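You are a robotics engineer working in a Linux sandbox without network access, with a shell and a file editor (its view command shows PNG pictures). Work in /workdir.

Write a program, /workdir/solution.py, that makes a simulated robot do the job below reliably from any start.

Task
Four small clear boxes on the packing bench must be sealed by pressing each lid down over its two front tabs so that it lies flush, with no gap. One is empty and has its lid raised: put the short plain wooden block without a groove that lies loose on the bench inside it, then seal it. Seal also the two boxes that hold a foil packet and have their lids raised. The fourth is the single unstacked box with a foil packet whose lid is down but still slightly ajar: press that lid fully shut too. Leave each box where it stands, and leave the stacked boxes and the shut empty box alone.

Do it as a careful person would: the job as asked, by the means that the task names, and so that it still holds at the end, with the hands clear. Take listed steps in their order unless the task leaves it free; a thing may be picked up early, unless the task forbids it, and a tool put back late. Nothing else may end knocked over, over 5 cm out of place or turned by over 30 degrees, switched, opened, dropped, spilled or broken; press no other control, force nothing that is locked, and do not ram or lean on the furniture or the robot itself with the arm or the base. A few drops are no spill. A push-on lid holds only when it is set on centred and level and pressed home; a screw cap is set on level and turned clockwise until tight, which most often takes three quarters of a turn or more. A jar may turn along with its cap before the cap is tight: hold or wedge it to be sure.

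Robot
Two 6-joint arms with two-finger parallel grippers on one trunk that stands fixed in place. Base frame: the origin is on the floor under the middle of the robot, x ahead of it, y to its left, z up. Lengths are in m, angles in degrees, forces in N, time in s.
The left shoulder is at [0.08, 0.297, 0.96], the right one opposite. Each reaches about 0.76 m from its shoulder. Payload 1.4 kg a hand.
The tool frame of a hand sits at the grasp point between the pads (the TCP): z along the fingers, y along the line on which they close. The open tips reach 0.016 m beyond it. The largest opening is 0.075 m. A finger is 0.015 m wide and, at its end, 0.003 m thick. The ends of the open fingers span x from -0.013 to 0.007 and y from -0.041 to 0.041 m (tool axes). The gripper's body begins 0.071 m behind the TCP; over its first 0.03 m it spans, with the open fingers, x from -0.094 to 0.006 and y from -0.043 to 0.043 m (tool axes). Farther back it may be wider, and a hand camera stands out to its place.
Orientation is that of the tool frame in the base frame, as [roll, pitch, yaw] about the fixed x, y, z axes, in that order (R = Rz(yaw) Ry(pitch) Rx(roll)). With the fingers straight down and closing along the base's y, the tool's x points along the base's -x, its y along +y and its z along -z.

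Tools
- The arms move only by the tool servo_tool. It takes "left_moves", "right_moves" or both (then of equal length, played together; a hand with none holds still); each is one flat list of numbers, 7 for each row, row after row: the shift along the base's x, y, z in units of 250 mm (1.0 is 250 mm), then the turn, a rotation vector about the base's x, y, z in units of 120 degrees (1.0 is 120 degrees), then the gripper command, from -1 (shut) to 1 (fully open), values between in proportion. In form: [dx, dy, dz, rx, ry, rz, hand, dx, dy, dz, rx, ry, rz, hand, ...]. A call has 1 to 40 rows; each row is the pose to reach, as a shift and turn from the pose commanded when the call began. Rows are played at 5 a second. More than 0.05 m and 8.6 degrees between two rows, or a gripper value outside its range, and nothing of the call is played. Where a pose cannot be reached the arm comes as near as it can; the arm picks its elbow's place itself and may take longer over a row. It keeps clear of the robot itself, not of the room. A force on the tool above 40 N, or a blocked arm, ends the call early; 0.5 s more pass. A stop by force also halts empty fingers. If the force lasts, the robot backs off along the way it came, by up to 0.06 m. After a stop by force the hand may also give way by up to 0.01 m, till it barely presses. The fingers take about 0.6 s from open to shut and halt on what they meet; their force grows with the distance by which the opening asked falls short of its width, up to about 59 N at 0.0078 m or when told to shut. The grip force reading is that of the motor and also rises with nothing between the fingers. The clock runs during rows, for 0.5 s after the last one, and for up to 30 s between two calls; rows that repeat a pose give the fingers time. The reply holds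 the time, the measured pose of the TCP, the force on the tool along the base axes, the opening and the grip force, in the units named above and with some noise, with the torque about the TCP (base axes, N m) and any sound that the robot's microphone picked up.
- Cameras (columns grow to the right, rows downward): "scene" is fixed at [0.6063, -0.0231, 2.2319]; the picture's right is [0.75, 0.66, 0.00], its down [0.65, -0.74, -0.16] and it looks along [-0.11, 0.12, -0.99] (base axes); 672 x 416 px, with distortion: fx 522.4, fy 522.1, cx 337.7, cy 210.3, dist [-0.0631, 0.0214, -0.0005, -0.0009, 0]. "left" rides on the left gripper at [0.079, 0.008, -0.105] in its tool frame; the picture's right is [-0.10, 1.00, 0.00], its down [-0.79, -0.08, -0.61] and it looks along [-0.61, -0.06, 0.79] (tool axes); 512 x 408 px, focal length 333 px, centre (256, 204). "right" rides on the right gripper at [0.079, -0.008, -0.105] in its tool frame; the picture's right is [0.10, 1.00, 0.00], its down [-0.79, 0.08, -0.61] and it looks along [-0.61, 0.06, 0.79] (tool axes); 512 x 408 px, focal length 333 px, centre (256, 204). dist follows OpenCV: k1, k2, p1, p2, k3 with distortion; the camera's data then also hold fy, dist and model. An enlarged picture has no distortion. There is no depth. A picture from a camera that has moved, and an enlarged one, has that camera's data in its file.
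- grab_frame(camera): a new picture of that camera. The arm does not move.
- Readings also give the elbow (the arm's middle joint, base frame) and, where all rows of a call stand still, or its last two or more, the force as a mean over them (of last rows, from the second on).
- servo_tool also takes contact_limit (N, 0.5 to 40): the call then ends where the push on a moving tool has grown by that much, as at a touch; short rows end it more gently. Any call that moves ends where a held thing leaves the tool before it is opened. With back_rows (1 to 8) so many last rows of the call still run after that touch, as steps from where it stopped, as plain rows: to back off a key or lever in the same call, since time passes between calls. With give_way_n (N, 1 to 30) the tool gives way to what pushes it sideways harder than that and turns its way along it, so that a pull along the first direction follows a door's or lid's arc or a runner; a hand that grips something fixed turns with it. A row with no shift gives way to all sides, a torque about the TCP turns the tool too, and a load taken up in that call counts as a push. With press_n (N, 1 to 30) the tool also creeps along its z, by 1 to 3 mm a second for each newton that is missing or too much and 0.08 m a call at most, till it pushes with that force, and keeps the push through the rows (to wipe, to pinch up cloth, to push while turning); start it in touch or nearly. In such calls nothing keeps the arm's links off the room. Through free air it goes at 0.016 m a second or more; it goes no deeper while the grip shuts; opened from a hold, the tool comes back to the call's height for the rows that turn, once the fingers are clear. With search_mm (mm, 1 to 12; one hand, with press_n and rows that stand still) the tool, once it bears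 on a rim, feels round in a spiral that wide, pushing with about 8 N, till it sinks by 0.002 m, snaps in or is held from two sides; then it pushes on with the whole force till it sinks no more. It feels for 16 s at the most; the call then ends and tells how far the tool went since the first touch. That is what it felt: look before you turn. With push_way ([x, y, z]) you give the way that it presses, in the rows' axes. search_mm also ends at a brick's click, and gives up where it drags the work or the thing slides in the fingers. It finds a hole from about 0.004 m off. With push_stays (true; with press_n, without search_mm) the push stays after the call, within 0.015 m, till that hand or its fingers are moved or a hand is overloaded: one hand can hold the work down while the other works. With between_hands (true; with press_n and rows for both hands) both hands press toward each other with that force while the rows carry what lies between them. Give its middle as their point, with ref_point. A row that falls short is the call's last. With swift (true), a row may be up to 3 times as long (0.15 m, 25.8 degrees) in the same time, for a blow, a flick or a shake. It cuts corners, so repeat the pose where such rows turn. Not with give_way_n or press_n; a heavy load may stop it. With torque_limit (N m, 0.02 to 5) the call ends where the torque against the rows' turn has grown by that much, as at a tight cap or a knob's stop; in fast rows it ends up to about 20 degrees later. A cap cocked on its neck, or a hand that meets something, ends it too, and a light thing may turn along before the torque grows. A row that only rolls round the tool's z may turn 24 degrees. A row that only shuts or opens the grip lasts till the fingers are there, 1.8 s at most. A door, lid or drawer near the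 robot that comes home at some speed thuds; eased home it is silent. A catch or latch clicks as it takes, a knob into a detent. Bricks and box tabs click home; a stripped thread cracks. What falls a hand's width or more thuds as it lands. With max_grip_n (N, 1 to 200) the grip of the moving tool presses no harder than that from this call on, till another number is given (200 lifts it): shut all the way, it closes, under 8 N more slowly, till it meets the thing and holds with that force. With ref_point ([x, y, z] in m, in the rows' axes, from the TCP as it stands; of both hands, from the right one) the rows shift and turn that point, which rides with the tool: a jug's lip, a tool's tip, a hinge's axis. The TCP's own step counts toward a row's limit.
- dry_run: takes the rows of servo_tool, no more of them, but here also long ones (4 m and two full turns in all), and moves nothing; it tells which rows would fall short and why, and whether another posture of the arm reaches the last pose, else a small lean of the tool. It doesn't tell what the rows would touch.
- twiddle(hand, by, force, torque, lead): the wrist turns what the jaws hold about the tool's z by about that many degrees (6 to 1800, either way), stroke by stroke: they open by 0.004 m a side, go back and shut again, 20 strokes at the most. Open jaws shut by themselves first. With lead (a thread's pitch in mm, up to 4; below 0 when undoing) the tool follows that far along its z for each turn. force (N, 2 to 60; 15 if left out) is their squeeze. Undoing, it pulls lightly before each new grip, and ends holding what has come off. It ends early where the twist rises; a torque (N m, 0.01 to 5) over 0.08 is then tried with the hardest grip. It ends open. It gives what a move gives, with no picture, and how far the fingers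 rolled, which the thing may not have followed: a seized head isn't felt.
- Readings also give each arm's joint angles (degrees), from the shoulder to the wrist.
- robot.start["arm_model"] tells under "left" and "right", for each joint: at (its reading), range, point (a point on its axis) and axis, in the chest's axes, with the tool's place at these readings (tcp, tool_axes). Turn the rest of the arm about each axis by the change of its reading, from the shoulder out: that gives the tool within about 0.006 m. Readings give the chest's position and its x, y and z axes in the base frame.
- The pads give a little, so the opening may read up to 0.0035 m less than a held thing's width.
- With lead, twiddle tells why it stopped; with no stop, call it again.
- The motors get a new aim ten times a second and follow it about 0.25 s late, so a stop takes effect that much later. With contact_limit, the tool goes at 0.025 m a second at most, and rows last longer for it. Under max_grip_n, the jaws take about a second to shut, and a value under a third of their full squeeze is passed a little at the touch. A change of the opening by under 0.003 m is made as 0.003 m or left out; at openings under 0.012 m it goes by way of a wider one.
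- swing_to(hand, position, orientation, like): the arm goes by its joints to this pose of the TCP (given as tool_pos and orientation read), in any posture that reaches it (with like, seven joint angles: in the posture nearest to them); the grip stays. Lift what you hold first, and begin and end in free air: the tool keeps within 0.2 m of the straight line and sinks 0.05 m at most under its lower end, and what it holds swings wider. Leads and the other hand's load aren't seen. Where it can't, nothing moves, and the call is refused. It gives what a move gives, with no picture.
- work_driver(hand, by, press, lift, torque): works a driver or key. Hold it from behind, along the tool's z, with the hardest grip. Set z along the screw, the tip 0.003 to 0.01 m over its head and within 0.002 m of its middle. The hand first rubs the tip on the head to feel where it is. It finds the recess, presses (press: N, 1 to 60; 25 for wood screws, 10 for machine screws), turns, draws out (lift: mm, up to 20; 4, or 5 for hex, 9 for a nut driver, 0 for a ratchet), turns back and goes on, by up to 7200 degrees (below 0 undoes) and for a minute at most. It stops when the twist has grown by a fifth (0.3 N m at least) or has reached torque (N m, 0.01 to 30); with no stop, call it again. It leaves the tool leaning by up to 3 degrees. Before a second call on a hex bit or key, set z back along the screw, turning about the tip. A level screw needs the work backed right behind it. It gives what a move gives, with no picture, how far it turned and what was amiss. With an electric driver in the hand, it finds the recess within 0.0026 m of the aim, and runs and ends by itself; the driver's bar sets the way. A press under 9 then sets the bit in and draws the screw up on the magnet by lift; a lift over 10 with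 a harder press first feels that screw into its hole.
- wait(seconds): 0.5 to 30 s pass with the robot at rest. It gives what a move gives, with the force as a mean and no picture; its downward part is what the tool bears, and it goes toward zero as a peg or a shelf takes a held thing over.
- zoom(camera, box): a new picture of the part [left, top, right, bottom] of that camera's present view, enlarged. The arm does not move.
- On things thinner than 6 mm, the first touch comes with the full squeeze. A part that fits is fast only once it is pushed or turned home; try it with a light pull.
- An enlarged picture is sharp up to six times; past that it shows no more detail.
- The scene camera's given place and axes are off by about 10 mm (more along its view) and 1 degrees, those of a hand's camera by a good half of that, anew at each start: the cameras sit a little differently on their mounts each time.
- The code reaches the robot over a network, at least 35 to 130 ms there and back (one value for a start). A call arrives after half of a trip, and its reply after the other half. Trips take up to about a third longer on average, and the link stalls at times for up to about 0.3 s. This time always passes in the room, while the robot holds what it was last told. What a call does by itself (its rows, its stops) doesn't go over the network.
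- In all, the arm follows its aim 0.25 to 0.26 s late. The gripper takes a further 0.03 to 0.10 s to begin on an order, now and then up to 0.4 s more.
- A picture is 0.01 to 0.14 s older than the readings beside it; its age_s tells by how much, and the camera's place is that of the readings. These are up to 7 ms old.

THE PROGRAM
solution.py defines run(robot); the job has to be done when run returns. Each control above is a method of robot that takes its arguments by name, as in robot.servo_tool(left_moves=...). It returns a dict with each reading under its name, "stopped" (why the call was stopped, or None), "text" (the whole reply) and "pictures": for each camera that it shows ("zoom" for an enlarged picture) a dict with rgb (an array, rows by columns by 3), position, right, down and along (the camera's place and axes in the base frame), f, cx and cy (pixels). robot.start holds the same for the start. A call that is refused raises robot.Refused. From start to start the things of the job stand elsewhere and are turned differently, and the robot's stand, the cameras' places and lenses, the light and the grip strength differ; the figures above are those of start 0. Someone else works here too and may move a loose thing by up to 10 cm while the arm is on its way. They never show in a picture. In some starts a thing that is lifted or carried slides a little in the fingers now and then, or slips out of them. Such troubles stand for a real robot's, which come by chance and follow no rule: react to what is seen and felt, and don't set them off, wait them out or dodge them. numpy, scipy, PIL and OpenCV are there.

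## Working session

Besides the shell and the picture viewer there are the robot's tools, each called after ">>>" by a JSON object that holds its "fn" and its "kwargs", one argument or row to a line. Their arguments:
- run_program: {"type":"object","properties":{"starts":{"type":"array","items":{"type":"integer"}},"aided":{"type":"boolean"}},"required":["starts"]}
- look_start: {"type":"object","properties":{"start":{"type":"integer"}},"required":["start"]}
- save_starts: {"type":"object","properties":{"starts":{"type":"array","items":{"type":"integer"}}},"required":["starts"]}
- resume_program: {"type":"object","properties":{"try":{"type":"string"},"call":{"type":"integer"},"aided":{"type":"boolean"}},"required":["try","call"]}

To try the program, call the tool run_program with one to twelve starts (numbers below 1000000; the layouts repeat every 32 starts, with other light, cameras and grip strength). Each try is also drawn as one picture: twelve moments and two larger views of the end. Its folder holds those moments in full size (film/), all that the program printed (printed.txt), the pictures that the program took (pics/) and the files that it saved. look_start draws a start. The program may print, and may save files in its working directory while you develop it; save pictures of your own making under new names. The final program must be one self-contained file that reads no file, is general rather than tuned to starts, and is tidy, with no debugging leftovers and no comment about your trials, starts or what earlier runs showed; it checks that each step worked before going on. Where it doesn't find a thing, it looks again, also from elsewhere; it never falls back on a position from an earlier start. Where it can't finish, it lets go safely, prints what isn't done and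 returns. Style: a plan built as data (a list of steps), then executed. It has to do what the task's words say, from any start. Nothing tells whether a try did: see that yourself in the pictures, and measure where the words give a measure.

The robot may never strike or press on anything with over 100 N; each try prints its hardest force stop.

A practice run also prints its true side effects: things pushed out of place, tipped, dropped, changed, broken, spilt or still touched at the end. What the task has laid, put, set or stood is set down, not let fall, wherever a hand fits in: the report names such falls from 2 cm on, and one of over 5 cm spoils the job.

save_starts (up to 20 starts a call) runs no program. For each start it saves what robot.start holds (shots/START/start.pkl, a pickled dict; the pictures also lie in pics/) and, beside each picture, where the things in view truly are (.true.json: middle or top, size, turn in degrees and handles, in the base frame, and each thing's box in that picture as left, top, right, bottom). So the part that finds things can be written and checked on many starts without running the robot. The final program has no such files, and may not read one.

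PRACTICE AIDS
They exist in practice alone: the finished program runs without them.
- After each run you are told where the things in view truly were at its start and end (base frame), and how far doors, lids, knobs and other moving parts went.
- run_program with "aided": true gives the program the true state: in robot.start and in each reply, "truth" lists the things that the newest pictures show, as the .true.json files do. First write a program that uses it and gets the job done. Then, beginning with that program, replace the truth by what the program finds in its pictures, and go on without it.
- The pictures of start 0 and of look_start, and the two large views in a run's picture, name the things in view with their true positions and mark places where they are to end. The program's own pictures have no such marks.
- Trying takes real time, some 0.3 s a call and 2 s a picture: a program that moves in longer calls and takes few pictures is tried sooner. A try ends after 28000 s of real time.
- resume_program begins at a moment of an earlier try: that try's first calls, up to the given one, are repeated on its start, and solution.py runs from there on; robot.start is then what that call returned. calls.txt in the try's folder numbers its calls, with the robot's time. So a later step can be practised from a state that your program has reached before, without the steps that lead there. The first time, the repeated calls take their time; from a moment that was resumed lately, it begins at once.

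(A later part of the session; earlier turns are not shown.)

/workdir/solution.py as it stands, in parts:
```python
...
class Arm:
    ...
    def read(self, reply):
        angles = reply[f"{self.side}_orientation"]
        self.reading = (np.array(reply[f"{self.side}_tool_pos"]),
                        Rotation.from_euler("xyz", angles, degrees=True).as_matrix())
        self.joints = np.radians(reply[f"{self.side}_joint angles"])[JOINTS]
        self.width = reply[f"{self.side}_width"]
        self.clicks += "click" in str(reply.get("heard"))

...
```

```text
truly, at the start (base frame, m): highest block of the red basin middle [0.25, -0.011, 0.771], turned 52.0 degrees; reserve clear box top [0.408, -0.106, 0.763], turned -92.0 degrees; reserve clear box lid middle [0.462, -0.108, 0.841], turned to 85.0 degrees (shut 0.0, open 175.0); top box of the fourth front stack from the left li middle [0.458, 0.34, 0.841], turned to 80.0 degrees (shut 0.0, open 175.0); top box of the third front stack from the left lid middle [0.437, 0.12, 0.841], turned to 80.0 degrees (shut 0.0, open 175.0); single packed box lid middle [0.829, 0.156, 0.801], turned to 3.8 degrees (shut 0.0, open 175.0); boxed foil packet middle [0.385, 0.121, 0.775], turned -90.0 degrees; top box of the third front stack from the left middle [0.386, 0.121, 0.773], turned -90.0 degrees; boxed foil packet middle [0.412, 0.341, 0.775], turned -90.0 degrees; top box of the fourth front stack from the left middle [0.407, 0.341, 0.773], turned -90.0 degrees; reserve clear box middle [0.406, -0.106, 0.773], turned -92.0 degrees; square foil scrap middle [0.516, -0.072, 0.763], its own corners [[0.529, -0.054, 0.76], [0.496, -0.063, 0.76], [0.504, -0.09, 0.764], [0.536, -0.081, 0.765]], 100% lying open; long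 foil scrap middle [0.491, 0.425, 0.761], its own corners [[0.478, 0.452, 0.76], [0.481, 0.397, 0.76], [0.504, 0.399, 0.76], [0.5, 0.454, 0.76]], 100% lying open; loose foil packet middle [0.544, -0.007, 0.771], turned -1.0 degrees; teal flowered mat middle [0.603, 0.273, 0.762], its own corners [[0.511, 0.349, 0.762], [0.503, 0.21, 0.762], [0.693, 0.198, 0.762], [0.701, 0.337, 0.762]], 100% lying open; blue flowered mat middle [0.601, 0.123, 0.762], its own corners [[0.513, 0.202, 0.762], [0.504, 0.057, 0.762], [0.688, 0.045, 0.762], [0.697, 0.19, 0.762]], 100% lying open
truly, at the end (base frame, m): highest block of the red basin middle [0.411, -0.116, 0.775], turned 87.0 degrees; reserve clear box top [0.408, -0.106, 0.763], turned -92.0 degrees; reserve clear box lid middle [0.407, -0.106, 0.794], turned to -0.0 degrees (shut 0.0, open 175.0); top box of the fourth front stack from the left li middle [0.407, 0.341, 0.794], turned to -0.0 degrees (shut 0.0, open 175.0); top box of the third front stack from the left lid middle [0.387, 0.121, 0.794], turned to -0.0 degrees (shut 0.0, open 175.0); single packed box lid middle [0.829, 0.155, 0.797], turned to -0.0 degrees (shut 0.0, open 175.0)
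truly, parts that move: reserve clear box lid turns from 0 (shut) to 175 (open) degrees: 85 at the start, -0 to 85 on the way, -0 at the end; top box of the fourth front stack from the left li turns from 0 (shut) to 175 (open) degrees: 80 at the start, -0 to 80 on the way, -0 at the end; top box of the third front stack from the left lid turns from 0 (shut) to 175 (open) degrees: 80 at the start, -0 to 80 on the way, -0 at the end; single packed box lid turns from 0 (shut) to 175 (open) degrees: 3.8 at the start, -0 to 3.8 on the way, -0 at the end; empty clear box lid turns from 0 (shut) to 175 (open) degrees: 0 at the start, 0 to 0 on the way, 0 at the end; stacked clear box lid turns from 0 (shut) to 175 (open) degrees: -0 at the start, -0 to -0 on the way, -0 at the end; stacked clear box lid turns from 0 (shut) to 175 (open) degrees: -0 at the start, -0 to -0 on the way, -0 at the end; stacked clear box lid turns from 0 (shut) to 175 (open) degrees: -0 at the start, -0 to -0 on the way, -0 at the end
done: look over the bench
done: put the block into the empty box
done: lower the lid of the empty box
done: press home the lid of the empty box
done: lower the lid of the first open box
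done: press home the lid of the first open box
done: lower the lid of the second open box
done: press home the lid of the second open box
done: press home the lid of the ajar box
done: clear the hands

start 800229: the program ran to its end; ended at 242 s after 125 calls; force stops 0; side effects: none; picture: runs/048_start800229/film.png
truly, at the start (base frame, m): highest block of the red basin middle [0.228, -0.192, 0.771], turned 71.0 degrees; reserve clear box top [0.369, -0.181, 0.763], turned -90.0 degrees; reserve clear box lid middle [0.423, -0.181, 0.841], turned to 85.0 degrees (shut 0.0, open 175.0); top box of the fourth front stack from the left li middle [0.411, 0.259, 0.841], turned to 80.0 degrees (shut 0.0, open 175.0); top box of the third front stack from the left lid middle [0.39, 0.039, 0.841], turned to 80.0 degrees (shut 0.0, open 175.0); single packed box lid middle [0.782, 0.074, 0.801], turned to 3.8 degrees (shut 0.0, open 175.0); reserve clear box middle [0.367, -0.181, 0.773], turned -90.0 degrees; boxed foil packet middle [0.338, 0.04, 0.775], turned -90.0 degrees; top box of the third front stack from the left middle [0.339, 0.04, 0.773], turned -90.0 degrees; boxed foil packet middle [0.365, 0.26, 0.775], turned -90.0 degrees; top box of the fourth front stack from the left middle [0.36, 0.26, 0.773], turned -90.0 degrees; square foil scrap middle [0.468, -0.153, 0.763], its own corners [[0.481, -0.136, 0.76], [0.448, -0.144, 0.76], [0.455, -0.172, 0.764], [0.488, -0.163, 0.765]], 100% lying open; loose foil packet middle [0.496, -0.088, 0.771], turned -1.0 degrees; half-round grooved block middle [0.58, -0.253, 0.9], turned 156.0 degrees; grooved block middle [0.593, -0.224, 0.869], turned -3.0 degrees; grooved block middle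 [0.535, -0.342, 0.883], turned -96.0 degrees
truly, at the end (base frame, m): highest block of the red basin middle [0.371, -0.18, 0.775], turned 90.0 degrees; reserve clear box top [0.369, -0.181, 0.763], turned -90.0 degrees; reserve clear box lid middle [0.367, -0.181, 0.794], turned to -0.0 degrees (shut 0.0, open 175.0); top box of the fourth front stack from the left li middle [0.361, 0.26, 0.794], turned to -0.0 degrees (shut 0.0, open 175.0); top box of the third front stack from the left lid middle [0.339, 0.04, 0.794], turned to -0.0 degrees (shut 0.0, open 175.0); single packed box lid middle [0.79, 0.077, 0.797], turned to -0.0 degrees (shut 0.0, open 175.0)
truly, parts that move: reserve clear box lid turns from 0 (shut) to 175 (open) degrees: 85 at the start, -0 to 85 on the way, -0 at the end; top box of the fourth front stack from the left li turns from 0 (shut) to 175 (open) degrees: 80 at the start, -0 to 80 on the way, -0 at the end; top box of the third front stack from the left lid turns from 0 (shut) to 175 (open) degrees: 80 at the start, -0 to 80 on the way, -0 at the end; single packed box lid turns from 0 (shut) to 175 (open) degrees: 3.8 at the start, -0 to 3.8 on the way, -0 at the end; empty clear box lid turns from 0 (shut) to 175 (open) degrees: 0 at the start, 0 to 0 on the way, 0 at the end; stacked clear box lid turns from 0 (shut) to 175 (open) degrees: -0 at the start, -0 to -0 on the way, -0 at the end; stacked clear box lid turns from 0 (shut) to 175 (open) degrees: -0 at the start, -0 to -0 on the way, -0 at the end; stacked clear box lid turns from 0 (shut) to 175 (open) degrees: -0 at the start, -0 to -0 on the way, -0 at the end
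done: look over the bench
done: put the block into the empty box
done: lower the lid of the empty box
done: press home the lid of the empty box
done: lower the lid of the first open box
done: press home the lid of the first open box
done: lower the lid of the second open box
done: press home the lid of the second open box
done: press home the lid of the ajar box
done: clear the hands

start 800262: the program ran to its end; ended at 280 s after 153 calls; force stops 0; side effects: none; picture: runs/048_start800262/film.png
truly, at the start (base frame, m): highest block of the red basin middle [0.231, -0.183, 0.771], turned 112.0 degrees; reserve clear box top [0.369, -0.195, 0.763], turned -93.0 degrees; reserve clear box lid middle [0.422, -0.198, 0.841], turned to 85.0 degrees (shut 0.0, open 175.0); top box of the fourth front stack from the left li middle [0.431, 0.242, 0.841], turned to 80.0 degrees (shut 0.0, open 175.0); top box of the third front stack from the left lid middle [0.399, 0.023, 0.841], turned to 80.0 degrees (shut 0.0, open 175.0); single packed box lid middle [0.793, 0.04, 0.801], turned to 3.8 degrees (shut 0.0, open 175.0); reserve clear box middle [0.367, -0.195, 0.773], turned -93.0 degrees; boxed foil packet middle [0.348, 0.026, 0.775], turned -93.0 degrees; boxed foil packet middle [0.385, 0.244, 0.775], turned -93.0 degrees; top box of the third front stack from the left middle [0.348, 0.026, 0.773], turned -93.0 degrees; top box of the fourth front stack from the left middle [0.38, 0.245, 0.773], turned -93.0 degrees; square foil scrap middle [0.469, -0.173, 0.763], its own corners [[0.482, -0.155, 0.76], [0.449, -0.163, 0.76], [0.455, -0.19, 0.764], [0.488, -0.183, 0.765]], 100% lying open; loose foil packet middle [0.499, -0.109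, 0.771], turned -4.0 degrees; half-round grooved block middle [0.577, -0.277, 0.9], turned 154.0 degrees; grooved block middle [0.591, -0.249, 0.869], turned -5.0 degrees; half-round grooved block middle [0.572, -0.307, 0.882], turned 143.0 degrees
truly, at the end (base frame, m): highest block of the red basin middle [0.372, -0.192, 0.775], turned 87.0 degrees; reserve clear box top [0.368, -0.196, 0.763], turned -93.0 degrees; reserve clear box lid middle [0.367, -0.196, 0.794], turned to -0.0 degrees (shut 0.0, open 175.0); top box of the fourth front stack from the left li middle [0.38, 0.245, 0.794], turned to -0.0 degrees (shut 0.0, open 175.0); top box of the third front stack from the left lid middle [0.349, 0.026, 0.794], turned to -0.0 degrees (shut 0.0, open 175.0); single packed box lid middle [0.802, 0.043, 0.797], turned to -0.0 degrees (shut 0.0, open 175.0)
truly, parts that move: reserve clear box lid turns from 0 (shut) to 175 (open) degrees: 85 at the start, -0 to 85 on the way, -0 at the end; top box of the fourth front stack from the left li turns from 0 (shut) to 175 (open) degrees: 80 at the start, -0 to 80 on the way, -0 at the end; top box of the third front stack from the left lid turns from 0 (shut) to 175 (open) degrees: 80 at the start, -0 to 80 on the way, -0 at the end; single packed box lid turns from 0 (shut) to 175 (open) degrees: 3.8 at the start, -0 to 3.8 on the way, -0 at the end; empty clear box lid turns from 0 (shut) to 175 (open) degrees: 0 at the start, 0 to 0 on the way, 0 at the end; stacked clear box lid turns from 0 (shut) to 175 (open) degrees: -0 at the start, -0 to -0 on the way, -0 at the end; stacked clear box lid turns from 0 (shut) to 175 (open) degrees: -0 at the start, -0 to -0 on the way, -0 at the end; stacked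 clear box lid turns from 0 (shut) to 175 (open) degrees: -0 at the start, -0 to -0 on the way, -0 at the end
done: look over the bench
done: put the block into the empty box
done: lower the lid of the empty box
done: press home the lid of the empty box
done: lower the lid of the first open box
done: press home the lid of the first open box
done: lower the lid of the second open box
done: press home the lid of the second open box
could not press home the lid of the ajar box: the tabs did not click
done: press home the lid of the ajar box
done: clear the hands

start 800297: the program ran to its end; ended at 245 s after 128 calls; force stops 0; side effects: none; picture: runs/048_start800297/film.png
truly, at the start (base frame, m): highest block of the red basin middle [0.247, -0.077, 0.771], turned 79.0 degrees; reserve clear box top [0.334, -0.221, 0.763], turned -142.0 degrees; reserve clear box lid middle [0.367, -0.263, 0.841], turned to 85.0 degrees (shut 0.0, open 175.0); top box of the fourth front stack from the left li middle [0.704, 0.021, 0.841], turned to 80.0 degrees (shut 0.0, open 175.0); top box of the third front stack from the left lid middle [0.519, -0.1, 0.841], turned to 80.0 degrees (shut 0.0, open 175.0); single packed box lid middle [0.79, -0.385, 0.801], turned to 3.8 degrees (shut 0.0, open 175.0); reserve clear box middle [0.333, -0.219, 0.773], turned -142.0 degrees; square foil scrap middle [0.417, -0.281, 0.763], its own corners [[0.439, -0.28, 0.76], [0.412, -0.26, 0.76], [0.395, -0.283, 0.764], [0.422, -0.303, 0.765]], 100% lying open; half-round grooved block middle [0.309, -0.458, 0.9], turned -153.0 degrees; grooved block middle [0.311, -0.451, 0.883], turned -147.0 degrees; half-round grooved block middle [0.41, -0.431, 0.9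], turned 105.0 degrees; half-round grooved block middle [0.385, -0.447, 0.882], turned 94.0 degrees; loose foil packet middle [0.485, -0.262, 0.771], turned -53.0 degrees; boxed foil packet middle [0.486, -0.059, 0.775], turned -142.0 degrees; grooved block middle [0.44, -0.423, 0.869], turned -54.0 degrees; grooved block middle [0.437, -0.444, 0.895], turned -75.0 degrees
truly, at the end (base frame, m): highest block of the red basin middle [0.332, -0.221, 0.775], turned 35.0 degrees; reserve clear box top [0.334, -0.221, 0.763], turned -142.0 degrees; reserve clear box lid middle [0.333, -0.22, 0.794], turned to -0.0 degrees (shut 0.0, open 175.0); top box of the fourth front stack from the left li middle [0.672, 0.06, 0.794], turned to -0.0 degrees (shut 0.0, open 175.0); top box of the third front stack from the left lid middle [0.487, -0.06, 0.794], turned to -0.0 degrees (shut 0.0, open 175.0); single packed box lid middle [0.794, -0.395, 0.797], turned to -0.0 degrees (shut 0.0, open 175.0); half-round grooved block middle [0.216, -0.613, 0.894], turned -156.0 degrees; half-round grooved block middle [0.233, -0.565, 0.887], turned -149.0 degrees; grooved block middle [0.233, -0.534, 0.885], turned -162.0 degrees; grooved block middle [0.222, -0.606, 0.878], turned -149.0 degrees; grooved block middle [0.174, -0.597, 0.847], turned 100.0 degrees; grooved block middle [0.233, -0.633, 0.881], turned -149.0 degrees; half-round grooved block middle [0.222, -0.592, 0.848], turned -62.0 degrees; half-round grooved block middle [0.276, -0.542, 0.877], turned -122.0 degrees; grooved block middle [0.224, -0.694, 0.891], turned 104.0 degrees; grooved block middle [0.263, -0.563, 0.847], turned -52.0 degrees
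truly, parts that move: reserve clear box lid turns from 0 (shut) to 175 (open) degrees: 85 at the start, -0 to 85 on the way, -0 at the end; top box of the fourth front stack from the left li turns from 0 (shut) to 175 (open) degrees: 80 at the start, -0 to 80 on the way, -0 at the end; top box of the third front stack from the left lid turns from 0 (shut) to 175 (open) degrees: 80 at the start, -0 to 80 on the way, -0 at the end; single packed box lid turns from 0 (shut) to 175 (open) degrees: 3.8 at the start, -0 to 3.8 on the way, -0 at the end; empty clear box lid turns from 0 (shut) to 175 (open) degrees: 0 at the start, 0 to 0 on the way, 0 at the end; stacked clear box lid turns from 0 (shut) to 175 (open) degrees: -0 at the start, -0 to -0 on the way, -0 at the end; stacked clear box lid turns from 0 (shut) to 175 (open) degrees: -0 at the start, -0 to -0 on the way, -0 at the end; stacked clear box lid turns from 0 (shut) to 175 (open) degrees: -0 at the start, -0 to -0 on the way, -0 at the end
done: look over the bench
done: put the block into the empty box
done: lower the lid of the empty box
done: press home the lid of the empty box
done: lower the lid of the first open box
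done: press home the lid of the first open box
done: lower the lid of the second open box
done: press home the lid of the second open box
done: press home the lid of the ajar box
done: clear the hands

start 800333: the program ran to its end; ended at 234 s after 129 calls; force stops 1, the hardest at 40 N; side effects: none; picture: runs/048_start800333/film.png
truly, at the start (base frame, m): highest block of the red basin middle [0.553, -0.282, 0.771], turned -100.0 degrees; reserve clear box top [0.613, -0.13, 0.763], turned -51.0 degrees; reserve clear box lid middle [0.655, -0.096, 0.841], turned to 85.0 degrees (shut 0.0, open 175.0); top box of the fourth front stack from the left li middle [0.367, 0.237, 0.841], turned to 80.0 degrees (shut 0.0, open 175.0); top box of the third front stack from the left lid middle [0.49, 0.053, 0.841], turned to 80.0 degrees (shut 0.0, open 175.0); single packed box lid middle [0.772, 0.328, 0.801], turned to 3.8 degrees (shut 0.0, open 175.0); boxed foil packet middle [0.332, 0.208, 0.775], turned -51.0 degrees; top box of the fourth front stack from the left middle [0.328, 0.205, 0.773], turned -51.0 degrees; long foil scrap middle [0.34, 0.324, 0.761], its own corners [[0.313, 0.336, 0.76], [0.35, 0.296, 0.76], [0.367, 0.312, 0.76], [0.329, 0.352, 0.76]], 100% lying open; boxed foil packet middle [0.449, 0.021, 0.775], turned -51.0 degrees; top box of the third front stack from the left middle [0.45, 0.021, 0.773], turned -51.0 degrees; empty clear box lid middle [0.432, 0.378, 0.794], turned to 0.0 degrees (shut 0.0, open 175.0); empty clear box middle [0.432, 0.379, 0.774], turned -142.0 degrees; teal flowered mat middle [0.523, 0.276, 0.762], its own corners [[0.404, 0.278, 0.762], [0.485, 0.165, 0.762], [0.64,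 0.275, 0.762], [0.559, 0.388, 0.762]], 100% lying open; used foil sheet middle [0.258, 0.454, 0.777], its own corners [[0.183, 0.459, 0.771], [0.272, 0.375, 0.763], [0.325, 0.446, 0.785], [0.251, 0.535, 0.79]], 100% lying open; used foil sheet middle [0.383, 0.499, 0.821], its own corners [[0.352, 0.461, 0.824], [0.417, 0.487, 0.828], [0.421, 0.544, 0.83], [0.339, 0.505, 0.822]], 100% lying open
truly, at the end (base frame, m): highest block of the red basin middle [0.615, -0.134, 0.775], turned -51.0 degrees; reserve clear box top [0.613, -0.13, 0.763], turned -51.0 degrees; reserve clear box lid middle [0.612, -0.131, 0.794], turned to -0.0 degrees (shut 0.0, open 175.0); top box of the fourth front stack from the left li middle [0.328, 0.206, 0.794], turned to -0.0 degrees (shut 0.0, open 175.0); top box of the third front stack from the left lid middle [0.45, 0.022, 0.794], turned to -0.0 degrees (shut 0.0, open 175.0); single packed box lid middle [0.781, 0.337, 0.797], turned to -0.0 degrees (shut 0.0, open 175.0); used foil sheet middle [0.192, 0.618, 0.799], its own corners [[0.176, 0.565, 0.799], [0.247, 0.609, 0.805], [0.219, 0.676, 0.788], [0.111, 0.619, 0.796]], 96% lying open; used foil sheet middle [0.169, 0.667, 0.786], its own corners [[0.161, 0.612, 0.81], [0.232, 0.657, 0.797], [0.196, 0.749, 0.784], [0.082, 0.675, 0.787]], 92% lying open; used foil sheet middle [0.102, 0.703, 0.782], its own corners [[0.11, 0.761, 0.77], [0.044, 0.701, 0.795], [0.092, 0.645, 0.781], [0.16, 0.706, 0.767]], 100% lying open; used foil sheet middle [0.184, 0.504, 0.761], its own corners [[0.226, 0.593, 0.776], [0.096, 0.464, 0.737], [0.141, 0.415, 0.747], [0.271, 0.544, 0.788]], 100% lying open; used foil sheet middle [0.053, 0.718, 0.788], its own corners [[-0.037, 0.718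, 0.816], [0.08, 0.649, 0.77], [0.139, 0.722, 0.766], [0.027, 0.784, 0.775]], 89% lying open; used foil sheet middle [0.279, 0.516, 0.799], its own corners [[0.203, 0.48, 0.771], [0.337, 0.439, 0.803], [0.392, 0.535, 0.807], [0.189, 0.609, 0.814]], 90% lying open; used foil sheet middle [0.311, 0.555, 0.813], its own corners [[0.216, 0.558, 0.805], [0.387, 0.502, 0.812], [0.417, 0.556, 0.816], [0.221, 0.619, 0.811]], 99% lying open; used foil sheet middle [0.258, 0.454, 0.777], its own corners [[0.183, 0.459, 0.771], [0.272, 0.375, 0.763], [0.325, 0.446, 0.785], [0.251, 0.535, 0.79]], 100% lying open; long dark foil sheet across the heap's middle middle [0.334, 0.596, 0.819], its own corners [[0.215, 0.616, 0.816], [0.409, 0.515, 0.812], [0.463, 0.578, 0.816], [0.241, 0.677, 0.832]], 92% lying open; used foil sheet middle [0.144, 0.769, 0.789], its own corners [[0.063, 0.752, 0.788], [0.225, 0.758, 0.778], [0.225, 0.786, 0.787], [0.064, 0.781, 0.78]], 91% lying open
truly, parts that move: reserve clear box lid turns from 0 (shut) to 175 (open) degrees: 85 at the start, -0 to 85 on the way, -0 at the end; top box of the fourth front stack from the left li turns from 0 (shut) to 175 (open) degrees: 80 at the start, -0 to 80 on the way, -0 at the end; top box of the third front stack from the left lid turns from 0 (shut) to 175 (open) degrees: 80 at the start, -0 to 80 on the way, -0 at the end; single packed box lid turns from 0 (shut) to 175 (open) degrees: 3.8 at the start, -0 to 3.8 on the way, -0 at the end; empty clear box lid turns from 0 (shut) to 175 (open) degrees: 0 at the start, 0 to 0 on the way, 0 at the end; stacked clear box lid turns from 0 (shut) to 175 (open) degrees: -0 at the start, -0 to -0 on the way, -0 at the end; stacked clear box lid turns from 0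 (shut) to 175 (open) degrees: -0 at the start, -0 to -0 on the way, -0 at the end; stacked clear box lid turns from 0 (shut) to 175 (open) degrees: -0 at the start, -0 to -0 on the way, -0 at the end
done: look over the bench
done: put the block into the empty box
done: lower the lid of the empty box
done: press home the lid of the empty box
done: lower the lid of the first open box
done: press home the lid of the first open box
done: lower the lid of the second open box
the left arm did not finish its move (stopped in row 4 (left hand): the force on the tool passed its limit at 40 N (the readings are from after the stop); the commanded pose is now the measured one)
done: press home the lid of the second open box
done: press home the lid of the ajar box
done: clear the hands

start 800366: the program ran to its end; ended at 249 s after 129 calls; force stops 0; side effects: none; picture: runs/048_start800366/film.png
truly, at the start (base frame, m): highest block of the red basin middle [0.229, -0.111, 0.771], turned 74.0 degrees; reserve clear box top [0.382, -0.048, 0.763], turned -88.0 degrees; reserve clear box lid middle [0.436, -0.046, 0.841], turned to 85.0 degrees (shut 0.0, open 175.0); top box of the fourth front stack from the left li middle [0.409, 0.393, 0.841], turned to 80.0 degrees (shut 0.0, open 175.0); top box of the third front stack from the left lid middle [0.395, 0.173, 0.841], turned to 80.0 degrees (shut 0.0, open 175.0); single packed box lid middle [0.786, 0.221, 0.801], turned to 3.8 degrees (shut 0.0, open 175.0); grooved block middle [0.573, -0.315, 0.885], turned -108.0 degrees; grooved block middle [0.553, -0.204, 0.883], turned -94.0 degrees; half-round grooved block middle [0.557, -0.209, 0.9], turned -100.0 degrees; half-round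 grooved block middle [0.598, -0.334, 0.887], turned -96.0 degrees; half-round grooved block middle [0.605, -0.286, 0.877], turned -69.0 degrees; grooved block middle [0.588, -0.401, 0.847], turned 153.0 degrees; grooved block middle [0.614, -0.309, 0.847], turned 1.0 degrees; half-round grooved block middle [0.615, -0.267, 0.865], turned -13.0 degrees; grooved block middle [0.613, -0.271, 0.847], turned 1.0 degrees; half-round grooved block middle [0.613, -0.359, 0.848], turned -9.0 degrees
truly, at the end (base frame, m): highest block of the red basin middle [0.387, -0.05, 0.775], turned 92.0 degrees; reserve clear box top [0.382, -0.048, 0.763], turned -88.0 degrees; reserve clear box lid middle [0.381, -0.048, 0.794], turned to -0.0 degrees (shut 0.0, open 175.0); top box of the fourth front stack from the left li middle [0.358, 0.392, 0.794], turned to -0.0 degrees (shut 0.0, open 175.0); top box of the third front stack from the left lid middle [0.344, 0.171, 0.794], turned to -0.0 degrees (shut 0.0, open 175.0); single packed box lid middle [0.793, 0.219, 0.797], turned to -0.0 degrees (shut 0.0, open 175.0); boxed foil packet middle [0.363, 0.392, 0.775], turned -88.0 degrees; top box of the fourth front stack from the left middle [0.358, 0.392, 0.773], turned -88.0 degrees
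truly, parts that move: reserve clear box lid turns from 0 (shut) to 175 (open) degrees: 85 at the start, -0 to 85 on the way, -0 at the end; top box of the fourth front stack from the left li turns from 0 (shut) to 175 (open) degrees: 80 at the start, -0 to 80 on the way, -0 at the end; top box of the third front stack from the left lid turns from 0 (shut) to 175 (open) degrees: 80 at the start, -0 to 80 on the way, -0 at the end; single packed box lid turns from 0 (shut) to 175 (open) degrees: 3.8 at the start, -0 to 3.8 on the way, -0 at the end; empty clear box lid turns from 0 (shut) to 175 (open) degrees: 0 at the start, 0 to 0 on the way, 0 at the end; stacked clear box lid turns from 0 (shut) to 175 (open) degrees: -0 at the start, -0 to -0 on the way, -0 at the end; stacked clear box lid turns from 0 (shut) to 175 (open) degrees: -0 at the start, -0 to -0 on the way, -0 at the end; stacked clear box lid turns from 0 (shut) to 175 (open) degrees: -0 at the start, -0 to -0 on the way, -0 at the end
done: look over the bench
done: put the block into the empty box
done: lower the lid of the empty box
done: press home the lid of the empty box
done: lower the lid of the first open box
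done: press home the lid of the first open box
done: lower the lid of the second open box
done: press home the lid of the second open box
done: press home the lid of the ajar box
done: clear the hands
```

```bash
cd /workdir && cmp solution.py dev/solution_047.py && echo same && python -c "import ast;ast.parse(open('solution.py').read());print('ok')" && ls runs | tail -15 && ls runs/048_start800262 && cat runs/048_start800262/printed.txt | tail -30
```

```text
same
ok
046_start500028
046_start700008
047_start700008
048_start800000
048_start800034
048_start800068
048_start800111
048_start800148
048_start800161
048_start800195
048_start800229
048_start800262
048_start800297
048_start800333
048_start800366
calls.txt
film
film.png
pics
printed.txt
solution.py
done: look over the bench
done: put the block into the empty box
done: lower the lid of the empty box
done: press home the lid of the empty box
done: lower the lid of the first open box
done: press home the lid of the first open box
done: lower the lid of the second open box
done: press home the lid of the second open box
could not press home the lid of the ajar box: the tabs did not click
done: press home the lid of the ajar box
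done: clear the hands
```

View /workdir/runs/048_start800262/film.png

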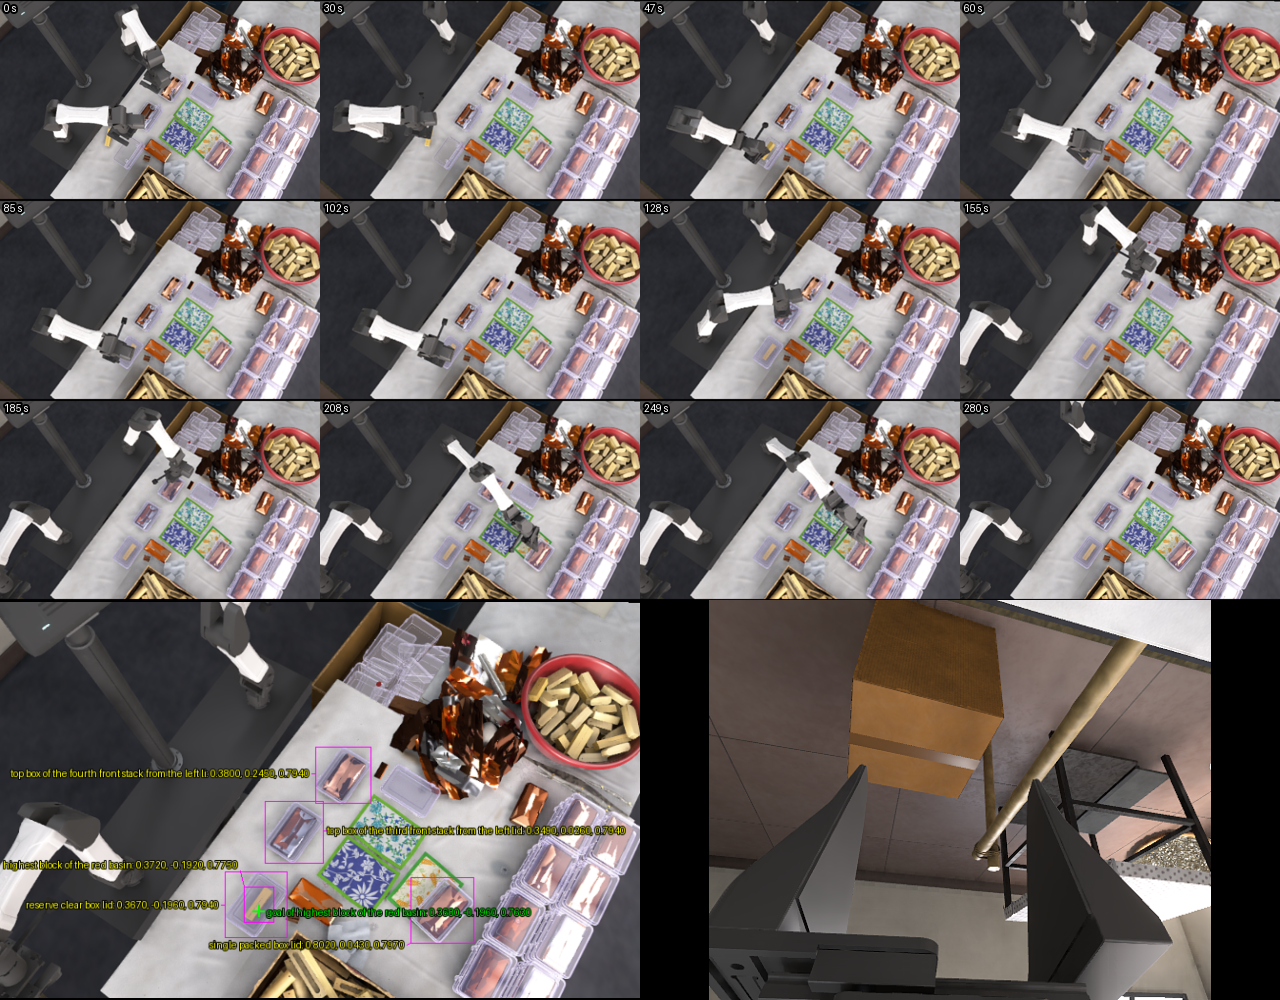

